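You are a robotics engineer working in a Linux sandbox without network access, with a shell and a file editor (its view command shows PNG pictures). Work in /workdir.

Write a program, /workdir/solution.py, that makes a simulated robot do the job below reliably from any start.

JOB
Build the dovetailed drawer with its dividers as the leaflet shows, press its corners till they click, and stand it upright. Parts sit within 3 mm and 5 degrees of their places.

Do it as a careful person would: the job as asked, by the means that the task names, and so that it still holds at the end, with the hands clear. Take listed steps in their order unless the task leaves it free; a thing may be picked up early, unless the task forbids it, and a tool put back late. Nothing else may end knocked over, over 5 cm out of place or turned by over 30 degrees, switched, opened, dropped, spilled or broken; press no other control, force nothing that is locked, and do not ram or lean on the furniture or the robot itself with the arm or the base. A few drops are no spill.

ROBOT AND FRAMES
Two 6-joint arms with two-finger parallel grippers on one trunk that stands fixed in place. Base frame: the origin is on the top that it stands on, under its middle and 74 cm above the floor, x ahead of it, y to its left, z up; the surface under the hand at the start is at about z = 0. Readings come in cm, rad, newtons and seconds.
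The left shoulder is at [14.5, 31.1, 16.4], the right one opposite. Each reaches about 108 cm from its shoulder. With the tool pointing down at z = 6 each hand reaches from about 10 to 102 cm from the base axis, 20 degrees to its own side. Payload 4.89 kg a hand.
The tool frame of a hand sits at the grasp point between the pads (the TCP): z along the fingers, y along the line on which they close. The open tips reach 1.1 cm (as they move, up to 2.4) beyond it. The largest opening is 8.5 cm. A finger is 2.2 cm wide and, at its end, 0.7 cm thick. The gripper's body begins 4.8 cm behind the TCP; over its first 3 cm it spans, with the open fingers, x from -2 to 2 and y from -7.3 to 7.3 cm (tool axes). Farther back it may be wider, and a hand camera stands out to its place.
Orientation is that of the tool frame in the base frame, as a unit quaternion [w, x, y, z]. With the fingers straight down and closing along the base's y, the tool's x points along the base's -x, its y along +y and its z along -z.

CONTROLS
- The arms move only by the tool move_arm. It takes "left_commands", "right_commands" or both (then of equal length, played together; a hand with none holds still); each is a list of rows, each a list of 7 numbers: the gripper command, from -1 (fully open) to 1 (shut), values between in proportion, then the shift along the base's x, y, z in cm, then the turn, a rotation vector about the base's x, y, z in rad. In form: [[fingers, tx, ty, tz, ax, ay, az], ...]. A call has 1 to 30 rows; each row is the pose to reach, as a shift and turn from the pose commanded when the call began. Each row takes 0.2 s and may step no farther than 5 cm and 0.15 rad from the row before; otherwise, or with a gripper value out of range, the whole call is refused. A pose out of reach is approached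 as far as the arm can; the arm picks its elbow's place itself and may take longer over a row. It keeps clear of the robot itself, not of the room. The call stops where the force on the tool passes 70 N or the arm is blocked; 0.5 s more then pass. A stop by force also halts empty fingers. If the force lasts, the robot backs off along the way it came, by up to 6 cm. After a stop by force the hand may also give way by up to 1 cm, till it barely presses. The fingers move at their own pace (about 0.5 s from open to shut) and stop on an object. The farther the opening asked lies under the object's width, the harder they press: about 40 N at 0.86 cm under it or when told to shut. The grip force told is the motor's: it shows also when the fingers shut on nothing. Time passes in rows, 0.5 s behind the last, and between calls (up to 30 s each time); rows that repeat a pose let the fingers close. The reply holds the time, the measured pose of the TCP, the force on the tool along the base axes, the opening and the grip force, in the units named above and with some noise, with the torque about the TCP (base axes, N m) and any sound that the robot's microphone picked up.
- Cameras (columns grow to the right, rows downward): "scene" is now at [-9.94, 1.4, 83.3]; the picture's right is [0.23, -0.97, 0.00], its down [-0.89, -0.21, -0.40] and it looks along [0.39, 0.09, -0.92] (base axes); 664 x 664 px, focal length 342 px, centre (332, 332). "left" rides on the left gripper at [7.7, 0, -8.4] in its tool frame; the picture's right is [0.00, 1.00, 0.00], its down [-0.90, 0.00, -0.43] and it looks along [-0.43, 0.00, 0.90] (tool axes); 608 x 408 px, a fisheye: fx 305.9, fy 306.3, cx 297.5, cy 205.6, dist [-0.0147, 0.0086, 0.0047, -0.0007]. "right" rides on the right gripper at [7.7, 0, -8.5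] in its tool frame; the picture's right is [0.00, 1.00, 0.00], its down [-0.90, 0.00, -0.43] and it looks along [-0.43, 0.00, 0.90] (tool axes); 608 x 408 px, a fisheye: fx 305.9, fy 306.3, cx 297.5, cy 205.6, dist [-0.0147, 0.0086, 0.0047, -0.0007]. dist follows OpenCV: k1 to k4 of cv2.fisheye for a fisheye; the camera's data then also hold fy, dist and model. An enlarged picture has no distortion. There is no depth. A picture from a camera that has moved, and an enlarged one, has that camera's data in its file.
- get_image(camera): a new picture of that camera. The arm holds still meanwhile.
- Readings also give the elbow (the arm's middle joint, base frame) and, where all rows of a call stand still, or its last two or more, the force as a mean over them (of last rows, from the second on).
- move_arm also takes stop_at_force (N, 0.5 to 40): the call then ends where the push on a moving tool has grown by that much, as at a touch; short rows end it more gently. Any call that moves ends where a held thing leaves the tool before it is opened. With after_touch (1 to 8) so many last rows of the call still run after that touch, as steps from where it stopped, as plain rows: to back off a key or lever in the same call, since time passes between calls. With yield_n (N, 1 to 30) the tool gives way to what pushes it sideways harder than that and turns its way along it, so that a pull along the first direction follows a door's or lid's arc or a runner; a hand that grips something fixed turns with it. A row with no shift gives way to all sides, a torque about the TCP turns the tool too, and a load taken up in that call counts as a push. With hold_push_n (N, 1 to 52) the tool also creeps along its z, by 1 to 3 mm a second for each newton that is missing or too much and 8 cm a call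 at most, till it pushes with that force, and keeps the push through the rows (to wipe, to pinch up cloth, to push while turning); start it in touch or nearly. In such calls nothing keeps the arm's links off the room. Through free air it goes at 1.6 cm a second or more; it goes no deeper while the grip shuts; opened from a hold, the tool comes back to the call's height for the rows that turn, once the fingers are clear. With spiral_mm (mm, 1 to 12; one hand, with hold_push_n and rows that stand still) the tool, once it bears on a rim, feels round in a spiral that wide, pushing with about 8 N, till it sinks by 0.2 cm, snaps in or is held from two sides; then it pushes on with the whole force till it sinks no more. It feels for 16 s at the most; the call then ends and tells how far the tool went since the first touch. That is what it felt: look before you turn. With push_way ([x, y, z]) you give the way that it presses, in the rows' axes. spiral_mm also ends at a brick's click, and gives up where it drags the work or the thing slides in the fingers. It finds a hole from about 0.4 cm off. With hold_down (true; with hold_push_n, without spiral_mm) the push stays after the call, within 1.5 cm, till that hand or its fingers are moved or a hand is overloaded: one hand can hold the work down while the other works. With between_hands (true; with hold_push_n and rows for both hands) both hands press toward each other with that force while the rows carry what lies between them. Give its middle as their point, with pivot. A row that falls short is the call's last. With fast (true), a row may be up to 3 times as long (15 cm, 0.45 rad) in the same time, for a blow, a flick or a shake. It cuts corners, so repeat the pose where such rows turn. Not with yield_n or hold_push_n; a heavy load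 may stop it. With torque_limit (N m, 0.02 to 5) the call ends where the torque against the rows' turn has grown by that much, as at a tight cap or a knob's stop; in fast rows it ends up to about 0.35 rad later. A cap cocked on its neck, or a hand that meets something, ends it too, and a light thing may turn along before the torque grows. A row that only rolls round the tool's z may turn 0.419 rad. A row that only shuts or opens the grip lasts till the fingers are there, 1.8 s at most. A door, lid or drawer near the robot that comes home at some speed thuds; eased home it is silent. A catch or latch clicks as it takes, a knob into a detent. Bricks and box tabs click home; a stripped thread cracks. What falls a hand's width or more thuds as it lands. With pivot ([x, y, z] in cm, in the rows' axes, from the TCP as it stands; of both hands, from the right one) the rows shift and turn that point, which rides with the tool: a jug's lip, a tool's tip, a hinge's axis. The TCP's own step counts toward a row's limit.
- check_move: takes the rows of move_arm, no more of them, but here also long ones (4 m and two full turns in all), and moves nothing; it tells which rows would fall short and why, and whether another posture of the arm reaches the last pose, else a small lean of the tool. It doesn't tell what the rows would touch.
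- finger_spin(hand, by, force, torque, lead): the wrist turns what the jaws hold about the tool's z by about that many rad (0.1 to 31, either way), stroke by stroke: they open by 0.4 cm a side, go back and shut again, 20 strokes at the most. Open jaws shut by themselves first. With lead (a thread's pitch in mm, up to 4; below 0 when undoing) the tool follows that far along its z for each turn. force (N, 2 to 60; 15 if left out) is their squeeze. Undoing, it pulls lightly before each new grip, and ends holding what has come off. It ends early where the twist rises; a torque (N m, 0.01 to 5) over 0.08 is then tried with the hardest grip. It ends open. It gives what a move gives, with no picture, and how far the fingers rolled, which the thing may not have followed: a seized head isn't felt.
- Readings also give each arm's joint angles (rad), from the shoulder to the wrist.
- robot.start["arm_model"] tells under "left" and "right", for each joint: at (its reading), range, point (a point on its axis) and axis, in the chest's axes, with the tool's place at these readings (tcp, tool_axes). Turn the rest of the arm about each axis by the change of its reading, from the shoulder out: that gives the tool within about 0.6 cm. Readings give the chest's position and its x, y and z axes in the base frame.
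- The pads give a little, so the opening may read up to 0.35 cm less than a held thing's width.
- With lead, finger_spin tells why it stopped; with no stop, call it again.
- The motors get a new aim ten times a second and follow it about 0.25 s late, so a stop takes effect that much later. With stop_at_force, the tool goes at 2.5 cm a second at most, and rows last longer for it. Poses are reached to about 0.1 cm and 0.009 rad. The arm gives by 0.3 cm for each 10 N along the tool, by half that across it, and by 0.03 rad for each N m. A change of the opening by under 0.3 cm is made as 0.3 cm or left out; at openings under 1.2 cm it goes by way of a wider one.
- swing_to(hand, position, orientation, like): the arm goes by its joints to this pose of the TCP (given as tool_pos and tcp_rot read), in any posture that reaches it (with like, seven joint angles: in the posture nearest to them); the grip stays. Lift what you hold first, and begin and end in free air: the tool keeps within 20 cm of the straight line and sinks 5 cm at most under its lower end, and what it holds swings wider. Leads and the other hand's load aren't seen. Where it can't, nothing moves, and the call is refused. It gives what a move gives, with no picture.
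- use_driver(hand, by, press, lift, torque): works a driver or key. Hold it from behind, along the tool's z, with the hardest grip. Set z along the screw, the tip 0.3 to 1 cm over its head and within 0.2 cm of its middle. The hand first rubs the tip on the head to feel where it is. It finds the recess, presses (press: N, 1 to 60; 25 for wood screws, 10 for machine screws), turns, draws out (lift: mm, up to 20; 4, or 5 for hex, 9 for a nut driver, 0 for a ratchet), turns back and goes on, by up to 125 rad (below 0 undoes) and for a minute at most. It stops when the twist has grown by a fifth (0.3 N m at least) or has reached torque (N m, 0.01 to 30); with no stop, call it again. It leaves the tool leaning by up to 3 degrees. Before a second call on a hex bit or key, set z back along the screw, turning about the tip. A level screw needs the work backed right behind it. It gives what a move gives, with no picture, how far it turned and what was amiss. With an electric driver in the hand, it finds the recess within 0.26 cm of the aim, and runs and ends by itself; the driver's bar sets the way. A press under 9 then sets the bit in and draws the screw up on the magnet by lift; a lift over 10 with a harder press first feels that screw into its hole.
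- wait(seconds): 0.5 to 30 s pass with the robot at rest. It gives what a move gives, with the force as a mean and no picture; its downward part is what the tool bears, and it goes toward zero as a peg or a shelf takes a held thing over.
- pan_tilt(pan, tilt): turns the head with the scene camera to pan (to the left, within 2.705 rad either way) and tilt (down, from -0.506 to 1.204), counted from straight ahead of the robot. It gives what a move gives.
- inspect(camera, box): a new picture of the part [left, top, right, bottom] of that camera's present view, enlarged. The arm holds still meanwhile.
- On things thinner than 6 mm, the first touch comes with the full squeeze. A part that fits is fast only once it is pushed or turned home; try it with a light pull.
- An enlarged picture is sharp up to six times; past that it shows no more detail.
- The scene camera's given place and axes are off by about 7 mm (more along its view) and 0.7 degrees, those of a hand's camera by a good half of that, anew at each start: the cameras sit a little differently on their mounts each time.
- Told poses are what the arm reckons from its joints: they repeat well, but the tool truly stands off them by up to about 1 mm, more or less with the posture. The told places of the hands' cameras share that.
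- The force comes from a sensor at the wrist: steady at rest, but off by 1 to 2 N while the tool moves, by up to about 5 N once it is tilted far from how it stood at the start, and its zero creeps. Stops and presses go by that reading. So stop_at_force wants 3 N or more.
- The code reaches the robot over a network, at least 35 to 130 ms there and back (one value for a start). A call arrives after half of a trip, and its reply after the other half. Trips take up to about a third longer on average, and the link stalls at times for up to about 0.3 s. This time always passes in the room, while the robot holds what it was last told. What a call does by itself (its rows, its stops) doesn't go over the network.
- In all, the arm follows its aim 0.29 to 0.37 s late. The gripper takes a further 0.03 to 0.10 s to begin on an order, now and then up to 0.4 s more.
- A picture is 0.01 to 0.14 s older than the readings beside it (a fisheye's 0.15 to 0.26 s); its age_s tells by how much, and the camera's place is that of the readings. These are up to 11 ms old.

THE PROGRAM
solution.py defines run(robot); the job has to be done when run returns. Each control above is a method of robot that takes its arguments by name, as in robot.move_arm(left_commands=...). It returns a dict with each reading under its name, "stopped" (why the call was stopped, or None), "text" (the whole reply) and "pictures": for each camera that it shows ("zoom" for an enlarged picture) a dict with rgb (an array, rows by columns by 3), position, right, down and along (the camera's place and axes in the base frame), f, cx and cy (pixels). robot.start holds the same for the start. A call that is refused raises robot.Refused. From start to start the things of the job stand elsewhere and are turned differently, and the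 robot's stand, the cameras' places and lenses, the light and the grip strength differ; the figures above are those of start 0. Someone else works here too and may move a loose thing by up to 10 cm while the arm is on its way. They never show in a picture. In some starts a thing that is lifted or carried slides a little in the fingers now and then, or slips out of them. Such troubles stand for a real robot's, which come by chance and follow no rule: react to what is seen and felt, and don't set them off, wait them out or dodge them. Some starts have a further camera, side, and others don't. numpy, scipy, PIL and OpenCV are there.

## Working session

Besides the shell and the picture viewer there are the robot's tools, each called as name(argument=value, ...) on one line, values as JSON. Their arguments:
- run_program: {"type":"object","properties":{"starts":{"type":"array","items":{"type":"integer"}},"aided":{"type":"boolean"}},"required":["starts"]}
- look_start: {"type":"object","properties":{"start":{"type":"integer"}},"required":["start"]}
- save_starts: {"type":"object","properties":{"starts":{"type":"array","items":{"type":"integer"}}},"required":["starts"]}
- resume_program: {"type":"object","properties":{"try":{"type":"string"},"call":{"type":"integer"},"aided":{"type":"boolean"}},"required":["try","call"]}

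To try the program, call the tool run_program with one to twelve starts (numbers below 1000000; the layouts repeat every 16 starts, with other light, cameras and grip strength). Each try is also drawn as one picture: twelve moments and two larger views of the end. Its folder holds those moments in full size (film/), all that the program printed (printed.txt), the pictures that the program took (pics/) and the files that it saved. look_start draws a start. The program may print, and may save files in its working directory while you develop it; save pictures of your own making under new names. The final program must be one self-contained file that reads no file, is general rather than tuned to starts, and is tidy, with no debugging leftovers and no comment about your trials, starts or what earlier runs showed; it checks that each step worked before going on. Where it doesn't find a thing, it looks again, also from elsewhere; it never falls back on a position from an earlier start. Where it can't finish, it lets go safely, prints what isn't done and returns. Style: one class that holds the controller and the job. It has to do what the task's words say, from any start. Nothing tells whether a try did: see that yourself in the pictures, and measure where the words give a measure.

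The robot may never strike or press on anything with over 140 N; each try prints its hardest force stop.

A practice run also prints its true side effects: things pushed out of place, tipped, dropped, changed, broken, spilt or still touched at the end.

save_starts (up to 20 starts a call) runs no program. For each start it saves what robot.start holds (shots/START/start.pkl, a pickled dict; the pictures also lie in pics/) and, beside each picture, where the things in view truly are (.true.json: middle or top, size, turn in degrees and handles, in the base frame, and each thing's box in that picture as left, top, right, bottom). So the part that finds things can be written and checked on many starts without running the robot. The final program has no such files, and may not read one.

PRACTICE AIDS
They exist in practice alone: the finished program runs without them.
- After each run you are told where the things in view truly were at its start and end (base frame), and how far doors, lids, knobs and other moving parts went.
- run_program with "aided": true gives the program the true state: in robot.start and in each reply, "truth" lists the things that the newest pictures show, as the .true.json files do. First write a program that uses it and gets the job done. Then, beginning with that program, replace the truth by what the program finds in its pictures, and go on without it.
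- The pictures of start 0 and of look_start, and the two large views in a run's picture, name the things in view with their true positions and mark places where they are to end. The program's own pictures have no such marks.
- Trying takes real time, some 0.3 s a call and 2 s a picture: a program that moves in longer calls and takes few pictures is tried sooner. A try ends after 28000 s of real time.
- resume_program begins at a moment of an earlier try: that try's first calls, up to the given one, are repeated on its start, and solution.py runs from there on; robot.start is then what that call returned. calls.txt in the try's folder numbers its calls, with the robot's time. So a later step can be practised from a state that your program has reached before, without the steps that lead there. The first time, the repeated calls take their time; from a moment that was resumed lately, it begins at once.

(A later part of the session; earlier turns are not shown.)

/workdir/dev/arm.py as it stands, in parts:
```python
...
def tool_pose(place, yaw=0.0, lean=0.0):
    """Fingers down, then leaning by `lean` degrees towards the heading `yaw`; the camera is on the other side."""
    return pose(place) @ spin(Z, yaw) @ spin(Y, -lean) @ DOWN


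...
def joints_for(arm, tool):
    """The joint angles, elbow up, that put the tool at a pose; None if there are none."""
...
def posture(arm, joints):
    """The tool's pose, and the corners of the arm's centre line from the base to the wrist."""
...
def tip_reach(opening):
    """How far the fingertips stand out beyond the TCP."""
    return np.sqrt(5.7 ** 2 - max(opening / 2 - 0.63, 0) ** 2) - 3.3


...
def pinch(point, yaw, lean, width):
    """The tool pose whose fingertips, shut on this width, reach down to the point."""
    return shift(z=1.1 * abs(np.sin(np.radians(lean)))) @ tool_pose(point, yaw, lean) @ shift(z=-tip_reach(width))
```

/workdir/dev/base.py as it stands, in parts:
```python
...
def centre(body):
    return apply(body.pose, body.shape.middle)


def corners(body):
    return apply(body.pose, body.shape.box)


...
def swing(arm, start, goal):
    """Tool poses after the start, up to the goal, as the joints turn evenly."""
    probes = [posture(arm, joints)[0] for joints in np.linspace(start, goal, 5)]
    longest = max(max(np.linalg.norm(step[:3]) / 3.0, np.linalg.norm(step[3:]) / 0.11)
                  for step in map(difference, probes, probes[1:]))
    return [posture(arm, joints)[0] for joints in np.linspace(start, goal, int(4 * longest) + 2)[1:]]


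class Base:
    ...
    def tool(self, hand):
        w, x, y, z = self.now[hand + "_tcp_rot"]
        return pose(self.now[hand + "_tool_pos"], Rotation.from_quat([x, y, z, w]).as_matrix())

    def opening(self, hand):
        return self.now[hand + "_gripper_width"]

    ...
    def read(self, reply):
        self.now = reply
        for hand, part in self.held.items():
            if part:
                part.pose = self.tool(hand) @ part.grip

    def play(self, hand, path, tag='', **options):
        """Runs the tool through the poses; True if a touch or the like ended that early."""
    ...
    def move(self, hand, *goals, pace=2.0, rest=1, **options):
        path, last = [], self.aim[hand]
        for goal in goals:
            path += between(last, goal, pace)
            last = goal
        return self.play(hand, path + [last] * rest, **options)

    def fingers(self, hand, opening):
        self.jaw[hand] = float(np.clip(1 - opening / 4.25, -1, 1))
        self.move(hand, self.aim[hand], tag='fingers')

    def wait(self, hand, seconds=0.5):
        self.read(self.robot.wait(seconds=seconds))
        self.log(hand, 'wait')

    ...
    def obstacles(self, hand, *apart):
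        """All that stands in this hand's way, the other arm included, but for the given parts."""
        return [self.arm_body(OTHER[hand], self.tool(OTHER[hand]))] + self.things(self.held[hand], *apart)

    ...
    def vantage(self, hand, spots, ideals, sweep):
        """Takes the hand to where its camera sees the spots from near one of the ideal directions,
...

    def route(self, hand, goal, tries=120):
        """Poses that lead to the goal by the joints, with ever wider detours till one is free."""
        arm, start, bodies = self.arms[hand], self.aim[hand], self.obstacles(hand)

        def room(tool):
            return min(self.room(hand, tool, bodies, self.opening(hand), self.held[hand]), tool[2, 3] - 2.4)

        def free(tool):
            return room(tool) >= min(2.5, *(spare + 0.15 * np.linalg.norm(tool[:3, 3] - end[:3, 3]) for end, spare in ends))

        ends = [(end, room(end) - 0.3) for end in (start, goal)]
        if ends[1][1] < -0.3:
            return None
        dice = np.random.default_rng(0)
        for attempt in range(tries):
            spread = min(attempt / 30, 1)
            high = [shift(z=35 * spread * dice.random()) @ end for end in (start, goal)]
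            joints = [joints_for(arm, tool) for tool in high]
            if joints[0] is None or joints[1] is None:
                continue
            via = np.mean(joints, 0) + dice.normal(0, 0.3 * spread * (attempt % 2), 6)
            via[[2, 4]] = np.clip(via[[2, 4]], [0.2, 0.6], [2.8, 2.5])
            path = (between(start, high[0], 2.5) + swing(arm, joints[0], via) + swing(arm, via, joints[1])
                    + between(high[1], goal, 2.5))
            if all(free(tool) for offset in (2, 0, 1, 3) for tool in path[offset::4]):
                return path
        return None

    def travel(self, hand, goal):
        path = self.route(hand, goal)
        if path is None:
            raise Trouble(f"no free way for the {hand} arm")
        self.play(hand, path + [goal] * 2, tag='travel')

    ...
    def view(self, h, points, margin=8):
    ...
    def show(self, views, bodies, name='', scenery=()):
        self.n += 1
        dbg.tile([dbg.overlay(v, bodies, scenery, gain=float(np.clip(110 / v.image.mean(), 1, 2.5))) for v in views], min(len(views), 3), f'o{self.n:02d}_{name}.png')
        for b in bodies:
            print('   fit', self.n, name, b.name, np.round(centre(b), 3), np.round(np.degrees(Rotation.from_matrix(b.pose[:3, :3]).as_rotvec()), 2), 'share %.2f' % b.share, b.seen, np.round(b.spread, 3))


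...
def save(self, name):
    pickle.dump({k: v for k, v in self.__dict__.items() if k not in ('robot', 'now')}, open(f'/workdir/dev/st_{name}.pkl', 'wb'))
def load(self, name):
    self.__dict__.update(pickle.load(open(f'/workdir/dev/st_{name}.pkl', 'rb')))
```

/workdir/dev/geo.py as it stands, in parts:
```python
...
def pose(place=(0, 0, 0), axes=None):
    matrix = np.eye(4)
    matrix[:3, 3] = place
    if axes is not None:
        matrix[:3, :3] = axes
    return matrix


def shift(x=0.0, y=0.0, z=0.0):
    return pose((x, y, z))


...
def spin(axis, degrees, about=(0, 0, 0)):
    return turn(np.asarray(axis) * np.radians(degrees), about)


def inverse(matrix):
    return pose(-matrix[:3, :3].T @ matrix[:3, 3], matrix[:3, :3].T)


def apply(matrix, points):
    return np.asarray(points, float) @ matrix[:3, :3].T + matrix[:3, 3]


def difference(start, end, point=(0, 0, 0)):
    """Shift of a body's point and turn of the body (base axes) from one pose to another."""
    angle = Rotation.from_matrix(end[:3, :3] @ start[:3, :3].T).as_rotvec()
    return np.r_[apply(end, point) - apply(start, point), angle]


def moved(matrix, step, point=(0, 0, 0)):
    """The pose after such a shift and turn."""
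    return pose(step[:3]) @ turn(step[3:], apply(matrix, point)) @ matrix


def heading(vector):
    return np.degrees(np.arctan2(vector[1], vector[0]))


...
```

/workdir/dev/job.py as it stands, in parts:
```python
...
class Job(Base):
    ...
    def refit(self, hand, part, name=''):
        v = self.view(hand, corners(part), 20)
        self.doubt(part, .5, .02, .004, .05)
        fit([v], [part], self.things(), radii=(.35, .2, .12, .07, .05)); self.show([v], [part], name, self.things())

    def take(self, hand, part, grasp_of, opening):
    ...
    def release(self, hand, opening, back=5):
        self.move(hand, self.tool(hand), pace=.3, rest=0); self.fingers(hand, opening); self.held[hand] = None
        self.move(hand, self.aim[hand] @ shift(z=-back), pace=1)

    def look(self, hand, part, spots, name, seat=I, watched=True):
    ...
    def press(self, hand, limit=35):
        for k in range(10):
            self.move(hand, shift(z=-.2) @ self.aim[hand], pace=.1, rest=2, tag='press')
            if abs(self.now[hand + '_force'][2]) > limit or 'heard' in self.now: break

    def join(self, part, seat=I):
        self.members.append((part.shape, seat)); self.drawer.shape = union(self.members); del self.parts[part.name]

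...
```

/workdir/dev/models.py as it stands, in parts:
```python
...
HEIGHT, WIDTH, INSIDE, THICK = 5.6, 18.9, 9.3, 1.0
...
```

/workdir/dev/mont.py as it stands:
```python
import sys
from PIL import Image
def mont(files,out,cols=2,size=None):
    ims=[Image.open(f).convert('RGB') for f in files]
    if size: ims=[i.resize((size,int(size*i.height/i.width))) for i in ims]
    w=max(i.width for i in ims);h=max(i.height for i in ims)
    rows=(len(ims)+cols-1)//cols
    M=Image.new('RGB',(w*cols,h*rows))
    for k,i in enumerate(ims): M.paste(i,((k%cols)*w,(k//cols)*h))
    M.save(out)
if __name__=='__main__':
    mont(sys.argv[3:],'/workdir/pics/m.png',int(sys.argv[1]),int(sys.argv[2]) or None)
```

```bash
cd /workdir && cat > solution.py <<'EOF'
import sys
sys.path.insert(0,'/workdir/dev')
from job import *
def run(robot):
    s=Job(robot); load(s,'h'); d=s.drawer; h='right'
    s.fingers(h,3.5)
    grasp=tool_pose((INSIDE+.5,HEIGHT-2.2,WIDTH/2),-90,38)@shift(z=-tip_reach(1))
    s.travel(h,d.pose@grasp@shift(z=-7))
    s.refit(h,d,'standing')
    s.move(h,d.pose@grasp@shift(z=-4),pace=1); s.move(h,d.pose@grasp,pace=.5,stop_at_force=6)
    s.fingers(h,0); s.wait(h)
    grip=inverse(s.tool(h))@d.pose
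    def see(n):
        d.pose=s.tool(h)@grip; v=s.view(h,corners(d),20); d.told=d.pose; d.doubt=[.2]*3+[.04]*3
        fit([v],[d],radii=(.5,.35,.2,.12,.07)); s.show([v],[d],n); print('sag',difference(grip,inverse(s.tool(h))@d.pose,(9.8,4.5,9.45)), difference(s.tool(h)@grip,d.pose)[3:])
    start=s.aim[h]
    s.move(h,shift(z=1.5)@start,pace=.3); s.wait(h); see('lifted')
    s.move(h,shift(y=4,z=1.5)@start,pace=.5); see('carried')
    s.move(h,shift(y=4)@start,pace=.2,stop_at_force=8); s.wait(h); see('down')
    standing=shift(y=4)@start@grip
    for k in range(1,7):
        path=[shift(z=.1)@standing@spin(X,a)@inverse(grip) for a in np.linspace(15*k-15,15*k,5)[1:]]
        if s.play(h,path,tag='tip',stop_at_force=12): break
    see('tipped')
    s.release(h,3.5,6)
    flat=d.pose
    s.fingers(h,8.5)
    s.travel(h,tool_pose(centre(d)+(4,0,22),0))
    s.refit(h,d,'flat')
    print(difference(flat,d.pose,d.shape.middle))
    save(s,'i')
EOF
```

```text
(no output)
```

resume_program(try="028_start0", call=227)

```text
start 0: the program crashed; ended at 413 s after 1 calls; force stops 0; side effects: none; picture: runs/031_start0/film.png
truly, at the start (base frame, cm): left drawer side middle [31.9, 9.3, 0.7], turned 156.0 degrees; drawer bottom middle [45.2, -27.3, 9.9], turned 101.0 degrees; long divider middle [21.2, -14.1, 2.9], turned 13.0 degrees; short divider middle [22.8, -21.5, 2.9], turned 13.0 degrees; long divider middle [22.0, -17.8, 2.9], turned 13.0 degrees; short divider middle [23.7, -25.2, 2.9], turned 13.0 degrees; drawer front middle [30.4, 31.5, 1.5], turned -86.0 degrees; drawer back middle [29.2, 40.9, 0.5], turned -84.0 degrees; right drawer side middle [25.7, 57.0, 0.5], turned 140.0 degrees; drawer leaflet middle [62.9, 20.1, 13.3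], turned -76.0 degrees; bottom holder middle [45.0, -27.3, 1.7], turned 11.0 degrees; carpenter pencil middle [70.0, 52.0, 0.4], turned 75.0 degrees; board holder middle [22.4, -19.6, 1.4], turned -77.0 degrees
truly, at the end (base frame, cm): left drawer side middle [30.6, 11.5, 0.7], turned 0.0 degrees; drawer bottom middle [30.8, 9.9, 9.7], turned 0.0 degrees; long divider middle [21.2, -14.1, 2.9], turned 13.0 degrees; short divider middle [22.8, -21.5, 2.9], turned 13.0 degrees; long divider middle [22.0, -17.8, 2.9], turned 13.0 degrees; short divider middle [23.7, -25.2, 2.9], turned 13.0 degrees; drawer front middle [20.0, 11.6, 9.7], turned 0.0 degrees; drawer back middle [40.6, 11.5, 9.7], turned 0.0 degrees; right drawer side middle [30.6, 11.5, 18.7], turned 0.0 degrees
 412.7 r fingers p[34.05, -57.99, 31.97] e[0.05, 0.01, -0.03] F[-0.1, 0.3, 0.3] T[-0.05, -0.04, 0.01] w3.53  
Traceback (most recent call last):
  File "solution.py", line 8, in run
    s.travel(h,d.pose@grasp@shift(z=-7))
    ~~~~~~~~^^^^^^^^^^^^^^^^^^^^^^^^^^^^
  File "/workdir/dev/base.py", line 200, in travel
    raise Trouble(f"no free way for the {hand} arm")
base.Trouble: no free way for the right arm
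```

```bash
cd /workdir && sed -i 's/HEIGHT-2.2,WIDTH\/2),-90,38)/HEIGHT-1.9,WIDTH\/2),-90,45)/; s/shift(y=4,z=1.5)/shift(x=-2,y=4,z=1.5)/; s/shift(y=4)/shift(x=-2,y=4)/g' solution.py && grep -n "y=4" solution.py
```

```text
18:    s.move(h,shift(x=-2,y=4,z=1.5)@start,pace=.5); see('carried')
19:    s.move(h,shift(x=-2,y=4)@start,pace=.2,stop_at_force=8); s.wait(h); see('down')
20:    standing=shift(x=-2,y=4)@start@grip
```

resume_program(try="028_start0", call=227)

```text
start 0: the program crashed; ended at 413 s after 1 calls; force stops 0; side effects: none; picture: runs/032_start0/film.png
truly, at the start (base frame, cm): left drawer side middle [31.9, 9.3, 0.7], turned 156.0 degrees; drawer bottom middle [45.2, -27.3, 9.9], turned 101.0 degrees; long divider middle [21.2, -14.1, 2.9], turned 13.0 degrees; short divider middle [22.8, -21.5, 2.9], turned 13.0 degrees; long divider middle [22.0, -17.8, 2.9], turned 13.0 degrees; short divider middle [23.7, -25.2, 2.9], turned 13.0 degrees; drawer front middle [30.4, 31.5, 1.5], turned -86.0 degrees; drawer back middle [29.2, 40.9, 0.5], turned -84.0 degrees; right drawer side middle [25.7, 57.0, 0.5], turned 140.0 degrees; drawer leaflet middle [62.9, 20.1, 13.3], turned -76.0 degrees; bottom holder middle [45.0, -27.3, 1.7], turned 11.0 degrees; carpenter pencil middle [70.0, 52.0, 0.4], turned 75.0 degrees; board holder middle [22.4, -19.6, 1.4], turned -77.0 degrees
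truly, at the end (base frame, cm): left drawer side middle [30.6, 11.5, 0.7], turned 0.0 degrees; drawer bottom middle [30.8, 9.9, 9.7], turned 0.0 degrees; long divider middle [21.2, -14.1, 2.9], turned 13.0 degrees; short divider middle [22.8, -21.5, 2.9], turned 13.0 degrees; long divider middle [22.0, -17.8, 2.9], turned 13.0 degrees; short divider middle [23.7, -25.2, 2.9], turned 13.0 degrees; drawer front middle [20.0, 11.6, 9.7], turned 0.0 degrees; drawer back middle [40.6, 11.5, 9.7], turned 0.0 degrees; right drawer side middle [30.6, 11.5, 18.7], turned 0.0 degrees
 412.7 r fingers p[34.06, -57.99, 31.97] e[0.06, 0.01, -0.03] F[0.0, 0.4, 0.2] T[-0.05, -0.02, 0.01] w3.53  
Traceback (most recent call last):
  File "solution.py", line 8, in run
    s.travel(h,d.pose@grasp@shift(z=-7))
    ~~~~~~~~^^^^^^^^^^^^^^^^^^^^^^^^^^^^
  File "/workdir/dev/base.py", line 200, in travel
    raise Trouble(f"no free way for the {hand} arm")
base.Trouble: no free way for the right arm
```

```bash
cd /workdir/dev && python3 - <<'EOF'
s=open('base.py').read()
a=s.index("    def route("); b=s.index("    def travel(")
s=s[:a]+'''    def route(self, hand, goal, tries=400):
        """Poses that lead to the goal by the joints: detours grow from both ends till they meet."""
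        arm, bodies = self.arms[hand], self.obstacles(hand)

        def room(tool):
            return min(self.room(hand, tool, bodies, self.opening(hand), self.held[hand]), tool[2, 3] - 2.4)

        def free(start, end):
            path = swing(arm, start, end)
            return all(room(tool) >= min(2.5, *(spare + 0.15 * np.linalg.norm(tool[:3, 3] - place) for place, spare in ends))
                       for offset in (2, 0, 3, 1) for tool in path[offset::4])

        ends = [(tool[:3, 3], room(tool) - 0.3) for tool in (self.aim[hand], goal)]
        trees = [[[joints_for(arm, tool)]] for tool in (self.aim[hand], goal)]
        if ends[1][1] < -0.3:
            return None
        dice = np.random.default_rng(0)
        for attempt in range(tries):
            mine, others = trees[attempt % 2], trees[1 - attempt % 2]
            branch = mine[dice.integers(len(mine))]
            if attempt:
                step = dice.normal([0, 0, 8, 0, 0, 0], [5, 5, 5, 0.15, 0.15, 0.15]) * dice.uniform(0.3, 1.5)
                joints = joints_for(arm, moved(posture(arm, branch[-1])[0], step))
                if joints is None or not free(branch[-1], joints):
                    continue
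                branch = branch + [joints]
                mine.append(branch)
            partner = max(others, key=lambda other: posture(arm, other[-1])[0][2, 3] * dice.random())
            if free(branch[-1], partner[-1]):
                stops, path = (partner + branch[::-1]) if attempt % 2 else (branch + partner[::-1]), []
                while len(stops) > 1:
                    last = next(k for k in range(len(stops) - 1, 0, -1) if k == 1 or free(stops[0], stops[k]))
                    path += swing(arm, stops[0], stops[last])
                    stops = stops[last:]
                return path
        return None

'''+s[b:]
open('base.py','w').write(s)
EOF
cat > t14.py <<'EOF'
from job import *
import time
class R: start=pickle.load(open('/workdir/shots/0/start.pkl','rb'))
s=Job(R); load(s,'h'); d=s.drawer; h='right'
s.tool=lambda h:s.aim[h]; s.opening=lambda h:3.5
for dep in (1.7,1.9,2.2):
    goal=d.pose@tool_pose((INSIDE+.5,HEIGHT-dep,WIDTH/2),-90,45)@shift(z=-tip_reach(1)-7)
    t0=time.time(); p=s.route(h,goal); print(s.room(h,goal,s.obstacles(h),3.5),p and len(p),time.time()-t0)
    if p: print(np.round([q[:3,3] for q in p[::4]]).tolist())
EOF
python3 t14.py
```

```text
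3.006137346070927 48 0.41663241386413574
[[35.0, -58.0, 33.0], [40.0, -56.0, 35.0], [45.0, -53.0, 37.0], [50.0, -48.0, 38.0], [55.0, -42.0, 39.0], [59.0, -35.0, 38.0], [61.0, -26.0, 37.0], [61.0, -16.0, 36.0], [60.0, -6.0, 33.0], [56.0, 4.0, 31.0], [49.0, 14.0, 27.0], [40.0, 22.0, 24.0]]
2.8061373460709347 47 0.39379382133483887
[[35.0, -58.0, 33.0], [40.0, -56.0, 35.0], [45.0, -53.0, 37.0], [50.0, -48.0, 38.0], [55.0, -42.0, 38.0], [59.0, -34.0, 38.0], [61.0, -25.0, 37.0], [61.0, -15.0, 35.0], [59.0, -4.0, 33.0], [54.0, 6.0, 30.0], [47.0, 15.0, 26.0], [41.0, 21.0, 21.0]]
2.506137346070941 47 0.4590585231781006
[[35.0, -58.0, 33.0], [40.0, -56.0, 35.0], [45.0, -53.0, 37.0], [50.0, -48.0, 38.0], [55.0, -42.0, 38.0], [58.0, -34.0, 38.0], [60.0, -25.0, 37.0], [61.0, -15.0, 35.0], [59.0, -5.0, 33.0], [54.0, 6.0, 30.0], [47.0, 15.0, 26.0], [41.0, 20.0, 21.0]]
```

resume_program(try="028_start0", call=227)

```text
start 0: the program ran to its end; ended at 466 s after 30 calls; force stops 0; side effects: none; picture: runs/033_start0/film.png
truly, at the start (base frame, cm): left drawer side middle [31.9, 9.3, 0.7], turned 156.0 degrees; drawer bottom middle [45.2, -27.3, 9.9], turned 101.0 degrees; long divider middle [21.2, -14.1, 2.9], turned 13.0 degrees; short divider middle [22.8, -21.5, 2.9], turned 13.0 degrees; long divider middle [22.0, -17.8, 2.9], turned 13.0 degrees; short divider middle [23.7, -25.2, 2.9], turned 13.0 degrees; drawer front middle [30.4, 31.5, 1.5], turned -86.0 degrees; drawer back middle [29.2, 40.9, 0.5], turned -84.0 degrees; right drawer side middle [25.7, 57.0, 0.5], turned 140.0 degrees; drawer leaflet middle [62.9, 20.1, 13.3], turned -76.0 degrees; bottom holder middle [45.0, -27.3, 1.7], turned 11.0 degrees; carpenter pencil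 middle [70.0, 52.0, 0.4], turned 75.0 degrees; board holder middle [22.4, -19.6, 1.4], turned -77.0 degrees
truly, at the end (base frame, cm): left drawer side middle [28.7, 12.3, 3.0], turned 0.0 degrees; drawer bottom middle [29.0, 3.4, 1.4], turned 0.0 degrees; long divider middle [21.2, -14.1, 2.9], turned 13.0 degrees; short divider middle [22.8, -21.5, 2.9], turned 13.0 degrees; long divider middle [22.0, -17.8, 2.9], turned 13.0 degrees; short divider middle [23.7, -25.2, 2.9], turned 13.0 degrees; drawer front middle [18.2, 3.2, 3.0], turned 0.0 degrees; drawer back middle [38.8, 3.4, 3.0], turned 0.0 degrees; right drawer side middle [28.9, -5.7, 3.0], turned 0.0 degrees; board holder middle [22.4, -19.6, 1.4], turned -77.0 degrees; drawer leaflet middle [62.9, 20.1, 13.3], turned -76.0 degrees; bottom holder middle [45.4, -27.2, 1.7], turned 11.0 degrees
35.0 r wait p[40.7, 14.19, 13.0] e[0.09, -0.03, 0.01] F[1.6, -2.2, -3.4] T[0.33, -0.25, -0.21] w0.99  
   fit 34 lifted left side [30.689 11.5   11.226] [ 0.3  -0.59  0.69] share 0.71 416 [0.013 0.014 0.015 0.001 0.001 0.001]
sag [-0.008 -0.004 -0.024 -0.007  0.001  0.004] [ 0.001 -0.008  0.002]
 438.4 r  p[38.72, 18.26, 13.04] e[0.11, 0.04, 0.05] F[1.6, -2.3, -3.3] T[0.34, -0.26, -0.21] w0.99  
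   fit 35 carried left side [28.707 15.531 11.273] [ 0.24 -0.61  0.72] share 0.69 416 [0.013 0.014 0.015 0.001 0.001 0.001]
sag [-0.039 -0.006 -0.006 -0.008 -0.     0.004] [-0.    -0.008  0.003]
 441.6 r  p[38.69, 18.25, 11.53] e[0.08, 0.03, 0.04] F[1.9, -2.1, -2.0] T[0.36, -0.15, -0.19] w0.99  
 442.7 r wait p[38.69, 18.26, 11.53] e[0.08, 0.04, 0.04] F[1.9, -2.1, -2.3] T[0.34, -0.17, -0.21] w0.99  
   fit 36 down left side [28.669 15.54   9.8  ] [ 0.12 -0.22  0.63] share 0.72 424 [0.013 0.014 0.016 0.001 0.001 0.001]
sag [-0.019 -0.003  0.023 -0.005 -0.003  0.003] [-0.003 -0.006  0.001]
 445.4 r tip p[38.71, 15.15, 12.62] e[0.08, 0.0, 0.03] F[1.2, -1.1, -3.1] T[0.21, -0.2, -0.14] w0.99  
 447.4 r tip p[38.71, 11.94, 12.81] e[0.05, 0.01, 0.05] F[0.5, 0.1, -3.2] T[0.06, -0.32, -0.04] w0.99  
 449.4 r tip p[38.76, 8.75, 12.14] e[0.07, -0.02, 0.05] F[0.0, 0.7, -2.7] T[0.02, -0.4, -0.07] w0.99  
 451.4 r tip p[38.79, 5.86, 10.69] e[0.07, -0.03, 0.07] F[-0.7, 1.4, -3.1] T[-0.07, -0.48, -0.07] w0.99  
 453.4 r tip p[38.82, 3.46, 8.53] e[0.07, -0.03, 0.07] F[-0.9, 1.5, -2.8] T[-0.17, -0.55, -0.14] w0.99  
 455.3 r tip p[38.81, 1.71, 5.8] e[0.04, -0.02, 0.04] F[-1.2, 1.7, -2.2] T[-0.18, -0.48, -0.14] w0.99  
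   fit 37 tipped left side [28.755  3.324  3.056] [90.01  0.02  0.59] share 0.83 420 [0.013 0.014 0.013 0.001 0.001 0.001]
sag [-0.065 -0.012  0.065 -0.005 -0.    -0.007] [-0.    -0.008  0.001]
 456.9 r  p[38.84, 1.66, 5.83] e[0.03, -0.05, 0.03] F[-1.7, 2.1, -3.0] T[-0.19, -0.5, -0.16] w0.99  
 458.0 r fingers p[38.85, 1.66, 5.83] e[0.04, -0.05, 0.03] F[-1.6, 1.9, 0.3] T[-0.21, -0.21, -0.13] w3.5  
 460.1 r  p[38.88, -2.57, 10.05] e[0.02, -0.04, 0.01] F[-1.6, 1.9, -0.1] T[-0.18, -0.21, -0.13] w3.5  
 461.4 r fingers p[38.88, -2.57, 10.04] e[0.02, -0.04, -0.0] F[-1.6, 1.9, 0.0] T[-0.19, -0.2, -0.13] w8.51  
 465.9 r travel p[32.81, 3.29, 25.08] e[0.06, -0.03, 0.02] F[0.2, 0.0, -0.3] T[0.0, 0.0, 0.0] w8.51  
   fit 38 flat left side [28.819  3.277  3.154] [90.42  0.37  0.23] share 0.60 643 [0.014 0.014 0.011 0.001 0.001 0.   ]
[ 0.064 -0.047  0.098  0.007  0.008 -0.   ]
```

```bash
cd /workdir && tail -1 runs/033_start0/calls.txt; cat > solution.py <<'EOF'
import sys
sys.path.insert(0,'/workdir/dev')
from job import *
def run(robot):
    s=Job(robot); load(s,'i'); d=s.drawer; h='right'
    c=centre(d); d.pose=spin(Z,heading(d.pose[:3,0]))@spin(X,90); d.pose[:3,3]=0; d.pose[:3,3]=np.r_[c[:2],3.0]-centre(d)
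    print(centre(d),corners(d)[:,2].min())
    seats={'long 1':shift(0,1.385,DADOS[0])@spin(X,-90),'long 2':shift(0,1.385,DADOS[1])@spin(X,-90)}
    for name in ('long 1',):
        p=s.parts[name]; half=p.shape.box[:,0].max()
        def grasp(p,off,lean,flip): return p.pose@pinch((off,0,2.1),flip,lean,.6)
        opts=[]
        for k in itertools.product((0,-2,2),(0,-15,15,-30,30),(0,180)):
          for twist in (0,180):
            seat=seats[name]@spin(Z,twist)
            g=grasp(p,*k); pl=d.pose@seat@inverse(p.pose)@g
            r=[s.room(h,t,s.obstacles(h,*s.parts.values()),2.4) for t in (g,shift(z=8)@g,pl,shift(z=5)@pl)]
            opts.append((min(r+[1])-.01*abs(k[1])-.05*abs(k[0])-.01*np.linalg.norm(difference(g,pl)[3:]),k,twist,np.round(r,1)))
        opts.sort(key=lambda o:-o[0])
        for o in opts[:3]: print(o)
        k=opts[0][1]; seat=seats[name]@spin(Z,opts[0][2])
        s.take(h,p,lambda p:grasp(p,*k),2.4)
        s.travel(h,shift(z=7)@d.pose@seat@inverse(p.grip))
        keys=np.array([(-half,0,0),(half,0,0)])
        w=s.vantage('left',apply(d.pose@seat,keys)+4.5*Z,np.array([[0,.8,.6],[0,-.8,.6]])@(d.pose@seat)[:3,:3].T,[d.pose@seat@inverse(p.grip)])
        s.look(h,p,apply(d.pose@seat,keys)+6*Z,'high',seat,w)
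        s.move(h,shift(z=4.7)@d.pose@seat@inverse(p.pose)@s.aim[h],pace=.5,rest=4)
        for k in range(3):
            s.look(h,p,apply(d.pose@seat,keys)+5*Z,'hover',seat,w)
            error=apply(p.pose,keys)-apply(shift(z=4.7)@d.pose@seat,keys); print('error',error.ravel())
            if abs(error[:,:2]).max()<.04: break
            s.move(h,shift(z=4.7)@d.pose@seat@inverse(p.pose)@s.aim[h],pace=.3,rest=4)
        for z in (-1.5,-3.6):
            if s.move(h,shift(z=z)@s.aim[h],pace=.15,stop_at_force=5,tag='down'): break
        print('height',difference(d.pose@seat,p.pose,p.shape.middle))
        s.press(h,10)
        s.look(h,p,apply(d.pose@seat,keys)+4*Z,'pressed',seat,w)
        s.release(h,2.4); s.join(p,seat)
    save(s,'j')
EOF
```

```text
257 466.0 s inspect
```

resume_program(try="033_start0", call=257)

```text
start 0: the program ran to its end; ended at 532 s after 50 calls; force stops 0; side effects: none; picture: runs/034_start0/film.png
truly, at the start (base frame, cm): left drawer side middle [31.9, 9.3, 0.7], turned 156.0 degrees; drawer bottom middle [45.2, -27.3, 9.9], turned 101.0 degrees; long divider middle [21.2, -14.1, 2.9], turned 13.0 degrees; short divider middle [22.8, -21.5, 2.9], turned 13.0 degrees; long divider middle [22.0, -17.8, 2.9], turned 13.0 degrees; short divider middle [23.7, -25.2, 2.9], turned 13.0 degrees; drawer front middle [30.4, 31.5, 1.5], turned -86.0 degrees; drawer back middle [29.2, 40.9, 0.5], turned -84.0 degrees; right drawer side middle [25.7, 57.0, 0.5], turned 140.0 degrees; drawer leaflet middle [62.9, 20.1, 13.3], turned -76.0 degrees; bottom holder middle [45.0, -27.3, 1.7], turned 11.0 degrees; carpenter pencil middle [70.0, 52.0, 0.4], turned 75.0 degrees; board holder middle [22.4, -19.6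, 1.4], turned -77.0 degrees
truly, at the end (base frame, cm): left drawer side middle [28.7, 12.3, 3.0], turned 0.0 degrees; drawer bottom middle [29.0, 3.4, 1.4], turned 0.0 degrees; long divider middle [29.0, 6.2, 3.5], turned 1.0 degrees; short divider middle [22.8, -21.5, 2.9], turned 13.0 degrees; long divider middle [22.0, -17.8, 2.9], turned 13.0 degrees; short divider middle [23.7, -25.2, 2.9], turned 13.0 degrees; drawer front middle [18.2, 3.2, 3.0], turned 0.0 degrees; drawer back middle [38.8, 3.4, 3.0], turned 0.0 degrees; right drawer side middle [28.9, -5.7, 3.0], turned 0.0 degrees; drawer leaflet middle [62.9, 20.1, 13.3], turned -76.0 degrees; board holder middle [22.4, -19.6, 1.4], turned -77.0 degrees; bottom holder middle [45.4, -27.2, 1.7], turned 11.0 degrees
02  0.001 -0.005]
error [-0.077 -0.066  0.11  -0.077 -0.043  0.007]
 503.6 r  p[29.05, 6.37, 11.66] e[0.08, 0.01, -0.01] F[-0.2, 0.1, -0.1] T[-0.03, -0.05, 0.01] w0.61  
shares [0.5, 0.8]
   fit 45 hover long 1 [29.024  6.355  8.087] [-0.2  -0.26  0.09] share 0.80 241 [0.022 0.021 0.016 0.003 0.001 0.001]
   fit 45 hover left side [28.828  3.383  2.957] [89.83  0.33  0.43] share 0.72 368 [0.022 0.022 0.015 0.001 0.001 0.001]
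rel [ 0.026  4.653 -0.065 -0.001 -0.007  0.003]
error [ 0.027  0.143 -0.08   0.027  0.012 -0.014]
 508.6 r  p[29.05, 6.27, 11.72] e[0.09, -0.01, 0.0] F[-0.2, 0.2, 0.0] T[-0.04, -0.04, 0.01] w0.61  
 510.6 r down p[29.07, 6.29, 11.07] e[0.11, 0.01, 0.85] F[-0.1, 0.4, -0.2] T[-0.06, -0.02, -0.01] w0.61 stopped in row 7 (right hand): the force 
height [ 0.041 -0.002  4.063 -0.001 -0.003 -0.001]
 512.2 r press p[28.99, 6.27, 10.9] e[-0.08, -0.02, 0.03] F[-0.3, 0.4, 0.2] T[-0.08, -0.07, -0.02] w0.61  
 513.7 r press p[29.0, 6.29, 10.8] e[-0.07, 0.0, 0.13] F[-1.6, -0.2, 3.0] T[-0.09, -0.3, -0.05] w0.61  
 515.2 r press p[29.03, 6.27, 10.46] e[-0.04, -0.02, -0.01] F[-1.6, -1.0, -0.1] T[-0.14, -0.03, -0.02] w0.61  
 516.7 r press p[29.04, 6.24, 10.3] e[-0.03, -0.05, 0.03] F[-0.6, 0.3, 0.4] T[-0.08, -0.11, -0.01] w0.61  
 518.2 r press p[29.02, 6.25, 10.09] e[-0.05, -0.04, 0.02] F[-0.3, 0.6, 0.4] T[-0.11, -0.07, 0.0] w0.61  
 519.7 r press p[29.04, 6.21, 9.9] e[-0.03, -0.08, 0.03] F[-0.7, 0.1, 0.3] T[-0.05, -0.08, 0.01] w0.61  
 521.2 r press p[29.02, 6.23, 9.68] e[-0.05, -0.06, 0.01] F[-0.6, 0.4, 0.1] T[-0.07, -0.09, 0.0] w0.61  
 522.7 r press p[29.04, 6.23, 9.47] e[-0.03, -0.06, -0.0] F[-0.4, 0.3, -0.1] T[-0.04, -0.07, 0.0] w0.61  
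 524.1 r press p[29.02, 6.22, 9.29] e[-0.05, -0.07, 0.02] F[-0.2, 0.2, 0.3] T[-0.04, -0.03, 0.0] w0.61  
 525.6 r press p[29.0, 6.22, 9.08] e[-0.07, -0.07, 0.01] F[-0.5, 0.3, 0.2] T[-0.06, -0.08, 0.01] w0.61  
shares [0.59, 0.78]
   fit 46 pressed long 1 [29.016  6.205  5.543] [ 0.08 -1.29  0.55] share 0.77 244 [0.022 0.021 0.016 0.003 0.001 0.001]
   fit 46 pressed left side [28.818  3.376  2.948] [89.89  0.32  0.37] share 0.76 416 [0.021 0.022 0.016 0.001 0.001 0.001]
rel [0.021 2.116 0.067 0.003 0.002 0.022]
 529.1 r  p[28.93, 6.19, 9.11] e[-0.07, -0.03, 0.03] F[0.4, 0.3, 0.3] T[-0.07, -0.07, 0.02] w0.61  
 530.2 r fingers p[28.94, 6.19, 9.1] e[-0.06, -0.03, 0.02] F[-0.3, 0.5, 0.4] T[-0.08, -0.06, 0.0] w2.39  
 532.0 r  p[28.93, 6.18, 14.09] e[-0.07, -0.05, 0.01] F[-0.5, 0.4, -0.3] T[-0.05, -0.08, 0.0] w2.39
```

```bash
cd /workdir && grep -v "^ *[0-9.]* [lr] " runs/034_start0/printed.txt | cut -c1-170 | head -32; python3 dev/mont.py 1 1400 runs/034_start0/o45_hover.png
```

```text
[28.819  3.277  3.   ] 0.19999999999999796
(np.float64(0.9977889496021728), (0, 0, 0), 0, array([ 7. , 11.2, 12.6, 12.1]))
(np.float64(0.9977889496021728), (0, 0, 180), 0, array([ 7. , 11.5, 11.2, 11.2]))
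(np.float64(0.9707951238619293), (0, 0, 0), 180, array([ 7. , 11.2, 11.2, 11.2]))
   fit 39 far long 1 [ 21.097 -14.132   2.896] [ 0.04  0.05 12.57] share 0.76 223 [0.02  0.014 0.019 0.003 0.003 0.001]
   fit 40 near long 1 [ 21.124 -14.115   2.894] [ 0.09  0.04 12.57] share 0.76 227 [0.022 0.015 0.019 0.003 0.002 0.001]
   fit 41 held long 1 [ 21.17  -14.153   6.817] [ 0.05 -0.04 12.62] share 0.71 135 [0.013 0.016 0.019 0.004 0.005 0.001]
grip change [ 0.071 -0.037 -0.118 -0.    -0.004  0.001]
vantage [  0.13   18.073 -12.945] -135 0.55
shares [0.31, 0.77]
   fit 42 high long 1 [29.033  6.186  9.599] [ 0.28 -0.21  0.56] share 0.77 213 [0.022 0.021 0.016 0.002 0.001 0.001]
   fit 42 high left side [28.799  3.368  2.976] [89.83  0.28  0.43] share 0.78 349 [0.022 0.022 0.015 0.001 0.001 0.001]
rel [0.066 6.146 0.095 0.008 0.002 0.002]
shares [0.81, 0.81]
   fit 43 hover long 1 [29.034  6.231  8.119] [-0.19 -0.26  0.58] share 0.81 230 [0.022 0.021 0.016 0.003 0.001 0.001]
   fit 43 hover left side [28.814  3.36   2.968] [89.85  0.34  0.46] share 0.79 352 [0.022 0.022 0.015 0.001 0.001 0.001]
rel [ 0.054  4.673  0.035 -0.001  0.001  0.003]
error [ 0.054 -0.034 -0.058  0.053 -0.012  0.003]
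shares [0.8, 0.8]
   fit 44 hover long 1 [28.919  6.202  8.2  ] [-0.26  0.25  0.54] share 0.80 229 [0.022 0.021 0.016 0.003 0.001 0.001]
   fit 44 hover left side [28.81   3.359  2.963] [89.87  0.32  0.41] share 0.78 351 [0.022 0.022 0.015 0.001 0.001 0.001]
rel [-0.063  4.758  0.061 -0.002  0.001 -0.005]
error [-0.077 -0.066  0.11  -0.077 -0.043  0.007]
shares [0.5, 0.8]
   fit 45 hover long 1 [29.024  6.355  8.087] [-0.2  -0.26  0.09] share 0.80 241 [0.022 0.021 0.016 0.003 0.001 0.001]
   fit 45 hover left side [28.828  3.383  2.957] [89.83  0.33  0.43] share 0.72 368 [0.022 0.022 0.015 0.001 0.001 0.001]
rel [ 0.026  4.653 -0.065 -0.001 -0.007  0.003]
error [ 0.027  0.143 -0.08   0.027  0.012 -0.014]
height [ 0.041 -0.002  4.063 -0.001 -0.003 -0.001]
shares [0.59, 0.78]
   fit 46 pressed long 1 [29.016  6.205  5.543] [ 0.08 -1.29  0.55] share 0.77 244 [0.022 0.021 0.016 0.003 0.001 0.001]
   fit 46 pressed left side [28.818  3.376  2.948] [89.89  0.32  0.37] share 0.76 416 [0.021 0.022 0.016 0.001 0.001 0.001]
```

View /workdir/runs/034_start0/o45_hover.png

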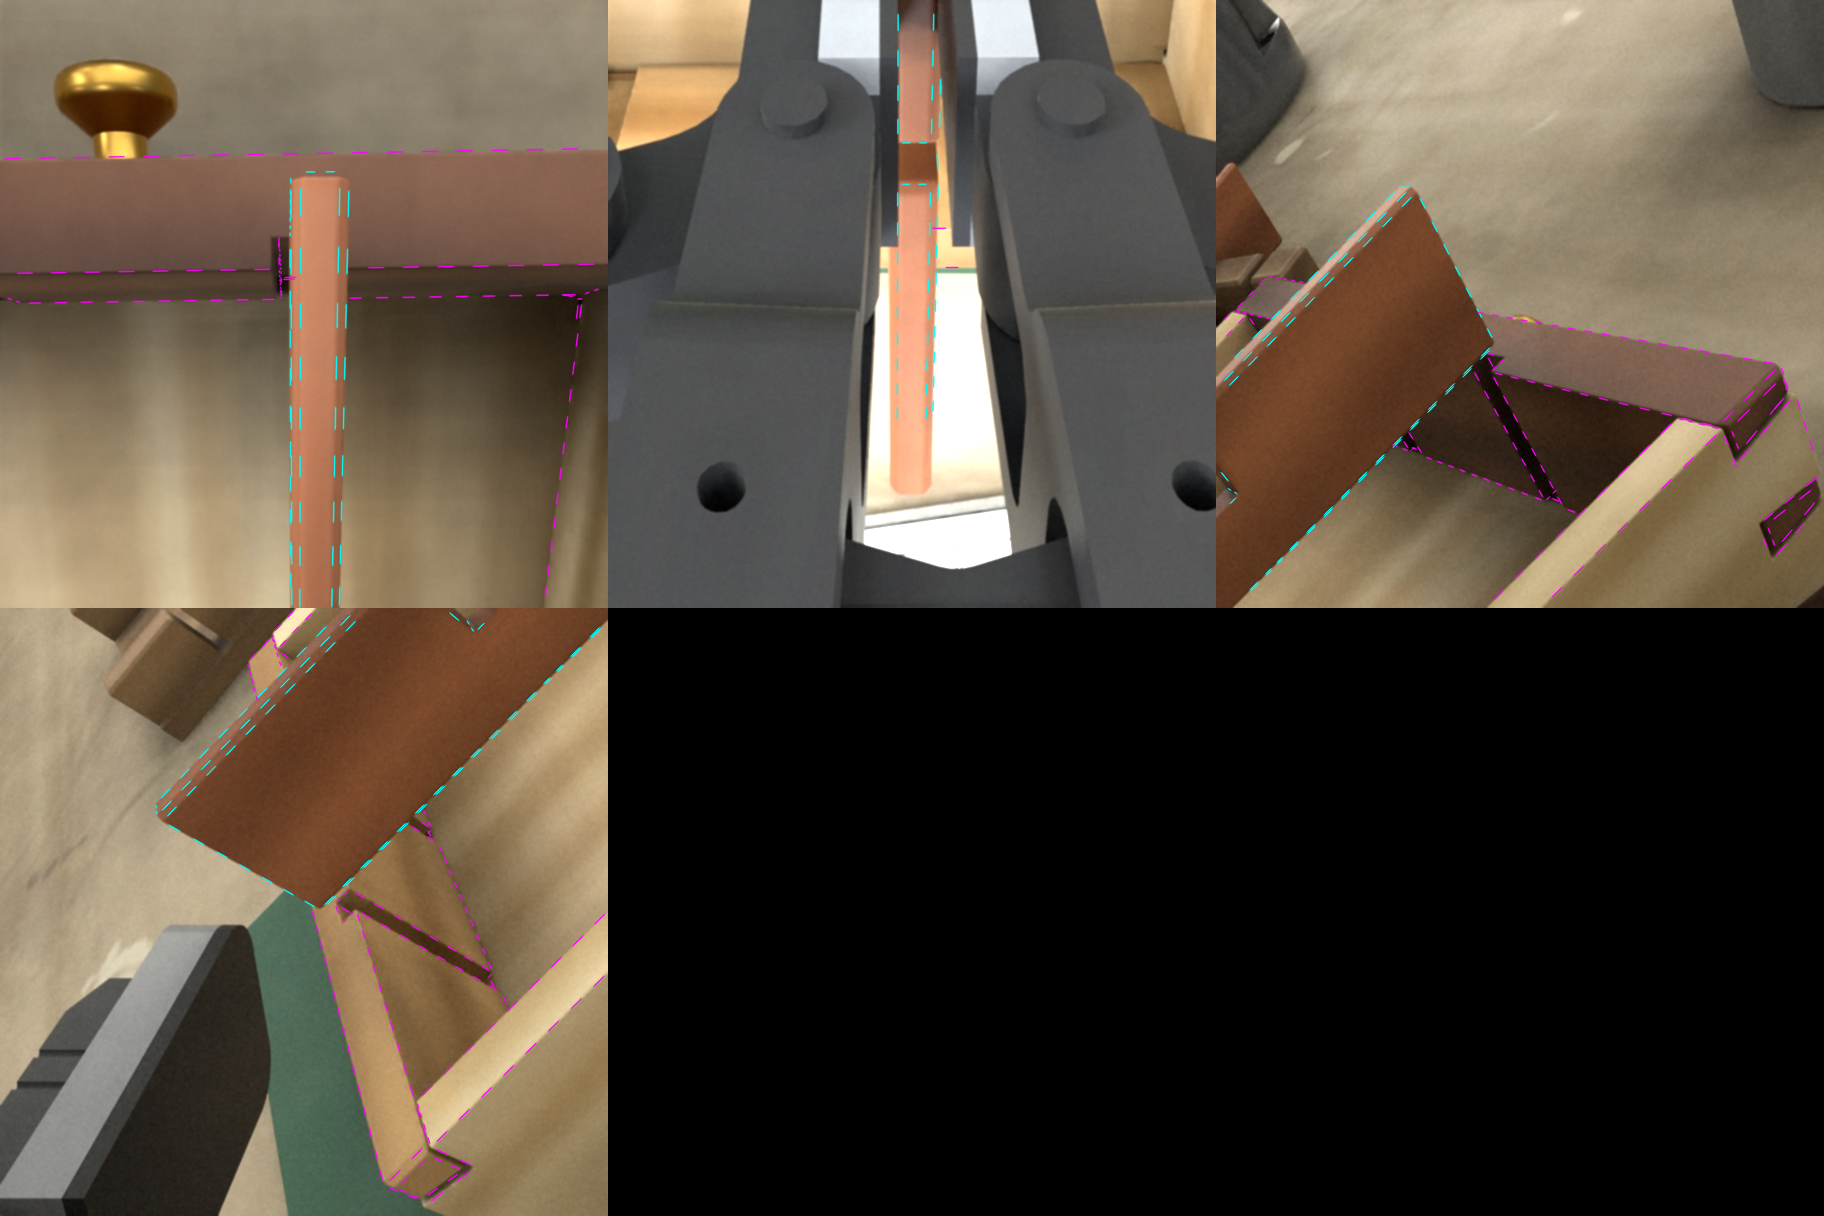

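```bash
cd /workdir && tail -1 runs/034_start0/calls.txt; cat > solution.py <<'EOF'
import sys
sys.path.insert(0,'/workdir/dev')
from job import *
def run(robot):
    s=Job(robot); load(s,'j'); h='right'; s.log=lambda *a:None
    rng=np.random.default_rng(1); base=s.aim[h]; arm=s.arms[h]
    def report(name,es):
        es=np.array(es); print(name,'\n  mean',es.mean(0),'\n  sd  ',es.std(0))
    for mode in ('direct','above','joints'):
        es=[];es2=[];qs=[]
        for k in range(8):
            goal=moved(base,rng.normal(0,[.1,.1,.05,.005,.005,.005]))
            q=joints_for(arm,goal); up=joints_for(arm,shift(z=1)@goal)-q
            if mode=='above': s.move(h,shift(z=1)@goal,pace=.5,rest=0)
            if mode=='joints': s.move(h,posture(arm,q+up+np.where(up<-.002,-1,1)*[.005,0,0,.01,.02,.02])[0],pace=.5,rest=1)
            s.move(h,goal,pace=.25,rest=2)
            es.append(difference(goal,s.tool(h))*[1,1,1,10,10,10]); qs.append((joints_for(arm,s.tool(h))-q)*1000)
            if mode!='direct':
                s.move(h,shift(z=-.6)@goal,pace=.15,rest=0)
                es2.append(difference(shift(z=-.6)@goal,s.tool(h))*[1,1,1,10,10,10])
        report(mode,es); report('  joints mrad',qs)
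        if es2: report('  after descent',es2)
EOF
```

```text
307 532.0 s move_arm
```

resume_program(try="034_start0", call=307)

```text
start 0: the program crashed; ended at 534 s after 1 calls; force stops 0; side effects: none; picture: runs/035_start0/film.png
truly, at the start (base frame, cm): left drawer side middle [31.9, 9.3, 0.7], turned 156.0 degrees; drawer bottom middle [45.2, -27.3, 9.9], turned 101.0 degrees; long divider middle [21.2, -14.1, 2.9], turned 13.0 degrees; short divider middle [22.8, -21.5, 2.9], turned 13.0 degrees; long divider middle [22.0, -17.8, 2.9], turned 13.0 degrees; short divider middle [23.7, -25.2, 2.9], turned 13.0 degrees; drawer front middle [30.4, 31.5, 1.5], turned -86.0 degrees; drawer back middle [29.2, 40.9, 0.5], turned -84.0 degrees; right drawer side middle [25.7, 57.0, 0.5], turned 140.0 degrees; drawer leaflet middle [62.9, 20.1, 13.3], turned -76.0 degrees; bottom holder middle [45.0, -27.3, 1.7], turned 11.0 degrees; carpenter pencil middle [70.0, 52.0, 0.4], turned 75.0 degrees; board holder middle [22.4, -19.6, 1.4], turned -77.0 degrees
truly, at the end (base frame, cm): left drawer side middle [28.7, 12.3, 3.0], turned 0.0 degrees; drawer bottom middle [29.0, 3.4, 1.4], turned 0.0 degrees; long divider middle [28.9, 6.2, 3.5], turned 1.0 degrees; short divider middle [22.8, -21.5, 2.9], turned 13.0 degrees; long divider middle [22.0, -17.8, 2.9], turned 13.0 degrees; short divider middle [23.7, -25.2, 2.9], turned 13.0 degrees; drawer front middle [18.2, 3.2, 3.0], turned 0.0 degrees; drawer back middle [38.8, 3.4, 3.0], turned 0.0 degrees; right drawer side middle [28.9, -5.7, 3.0], turned 0.0 degrees; board holder middle [22.4, -19.6, 1.4], turned -77.0 degrees; drawer leaflet middle [62.9, 20.1, 13.3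], turned -76.0 degrees; bottom holder middle [45.4, -27.2, 1.7], turned 11.0 degrees
Traceback (most recent call last):
  File "solution.py", line 16, in run
    s.move(h,goal,pace=.25,rest=2)
    ~~~~~~^^^^^^^^^^^^^^^^^^^^^^^^
  File "/workdir/dev/base.py", line 89, in move
    return self.play(hand, path + [last] * rest, **options)
           ~~~~~~~~~^^^^^^^^^^^^^^^^^^^^^^^^^^^^^^^^^^^^^^^
  File "/workdir/dev/base.py", line 80, in play
    raise Trouble(f"the {hand} arm did not get through: {self.now['stopped'] or 'out of reach'}")
base.Trouble: the right arm did not get through: out of reach
```

```bash
cd /workdir && cat runs/035_start0/calls.txt | tail -3; sed -i 's/ s.log=lambda \*a:None/ print(difference(s.aim[h],s.tool(h))); s.aim[h]=s.tool(h); s.log=lambda *a:None/' solution.py
```

```text
306 531.0 s move_arm
307 532.9 s move_arm
308 534.2 s move_arm
```

resume_program(try="034_start0", call=307)

```text
start 0: the program ran to its end; ended at 622 s after 56 calls; force stops 0; side effects: none; picture: runs/036_start0/film.png
truly, at the start (base frame, cm): left drawer side middle [31.9, 9.3, 0.7], turned 156.0 degrees; drawer bottom middle [45.2, -27.3, 9.9], turned 101.0 degrees; long divider middle [21.2, -14.1, 2.9], turned 13.0 degrees; short divider middle [22.8, -21.5, 2.9], turned 13.0 degrees; long divider middle [22.0, -17.8, 2.9], turned 13.0 degrees; short divider middle [23.7, -25.2, 2.9], turned 13.0 degrees; drawer front middle [30.4, 31.5, 1.5], turned -86.0 degrees; drawer back middle [29.2, 40.9, 0.5], turned -84.0 degrees; right drawer side middle [25.7, 57.0, 0.5], turned 140.0 degrees; drawer leaflet middle [62.9, 20.1, 13.3], turned -76.0 degrees; bottom holder middle [45.0, -27.3, 1.7], turned 11.0 degrees; carpenter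 pencil middle [70.0, 52.0, 0.4], turned 75.0 degrees; board holder middle [22.4, -19.6, 1.4], turned -77.0 degrees
truly, at the end (base frame, cm): left drawer side middle [28.7, 12.3, 3.0], turned 0.0 degrees; drawer bottom middle [29.0, 3.4, 1.4], turned 0.0 degrees; long divider middle [28.9, 6.2, 3.5], turned 1.0 degrees; short divider middle [22.8, -21.5, 2.9], turned 13.0 degrees; long divider middle [22.0, -17.8, 2.9], turned 13.0 degrees; short divider middle [23.7, -25.2, 2.9], turned 13.0 degrees; drawer front middle [18.2, 3.2, 3.0], turned 0.0 degrees; drawer back middle [38.8, 3.4, 3.0], turned 0.0 degrees; right drawer side middle [28.9, -5.7, 3.0], turned 0.0 degrees; board holder middle [22.4, -19.6, 1.4], turned -77.0 degrees; drawer leaflet middle [62.9, 20.1, 13.3], turned -76.0 degrees; bottom holder middle [45.4, -27.2, 1.7], turned 11.0 degrees
[-0.02  -0.07  -0.83   0.008  0.004 -0.   ]
direct 
  mean [-0.021  0.063 -0.025 -0.02   0.023  0.036] 
  sd   [0.039 0.028 0.017 0.015 0.025 0.035]
  joints mrad 
  mean [ 0.884  2.458 -3.222 -3.75  -0.465 -2.757] 
  sd   [1.428 1.184 1.869 2.681 2.289 3.402]
above 
  mean [-0.004  0.055 -0.017 -0.015  0.022  0.025] 
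  sd   [0.019 0.02  0.027 0.028 0.04  0.022]
  joints mrad 
  mean [ 0.387  2.173 -2.985 -3.394 -0.758 -2.142] 
  sd   [1.964 1.491 2.272 3.556 4.059 3.025]
  after descent 
  mean [-0.015  0.044 -0.014 -0.017  0.017  0.025] 
  sd   [0.022 0.028 0.02  0.024 0.038 0.022]
joints 
  mean [-0.014  0.042  0.009 -0.045 -0.002  0.034] 
  sd   [0.014 0.019 0.019 0.028 0.007 0.019]
  joints mrad 
  mean [ 2.168  2.284 -4.131 -5.188  3.063 -1.217] 
  sd   [0.878 1.222 2.171 3.523 1.438 1.566]
  after descent 
  mean [-0.029  0.025 -0.004 -0.045  0.003  0.034] 
  sd   [0.021 0.021 0.02  0.028 0.009 0.019]
```

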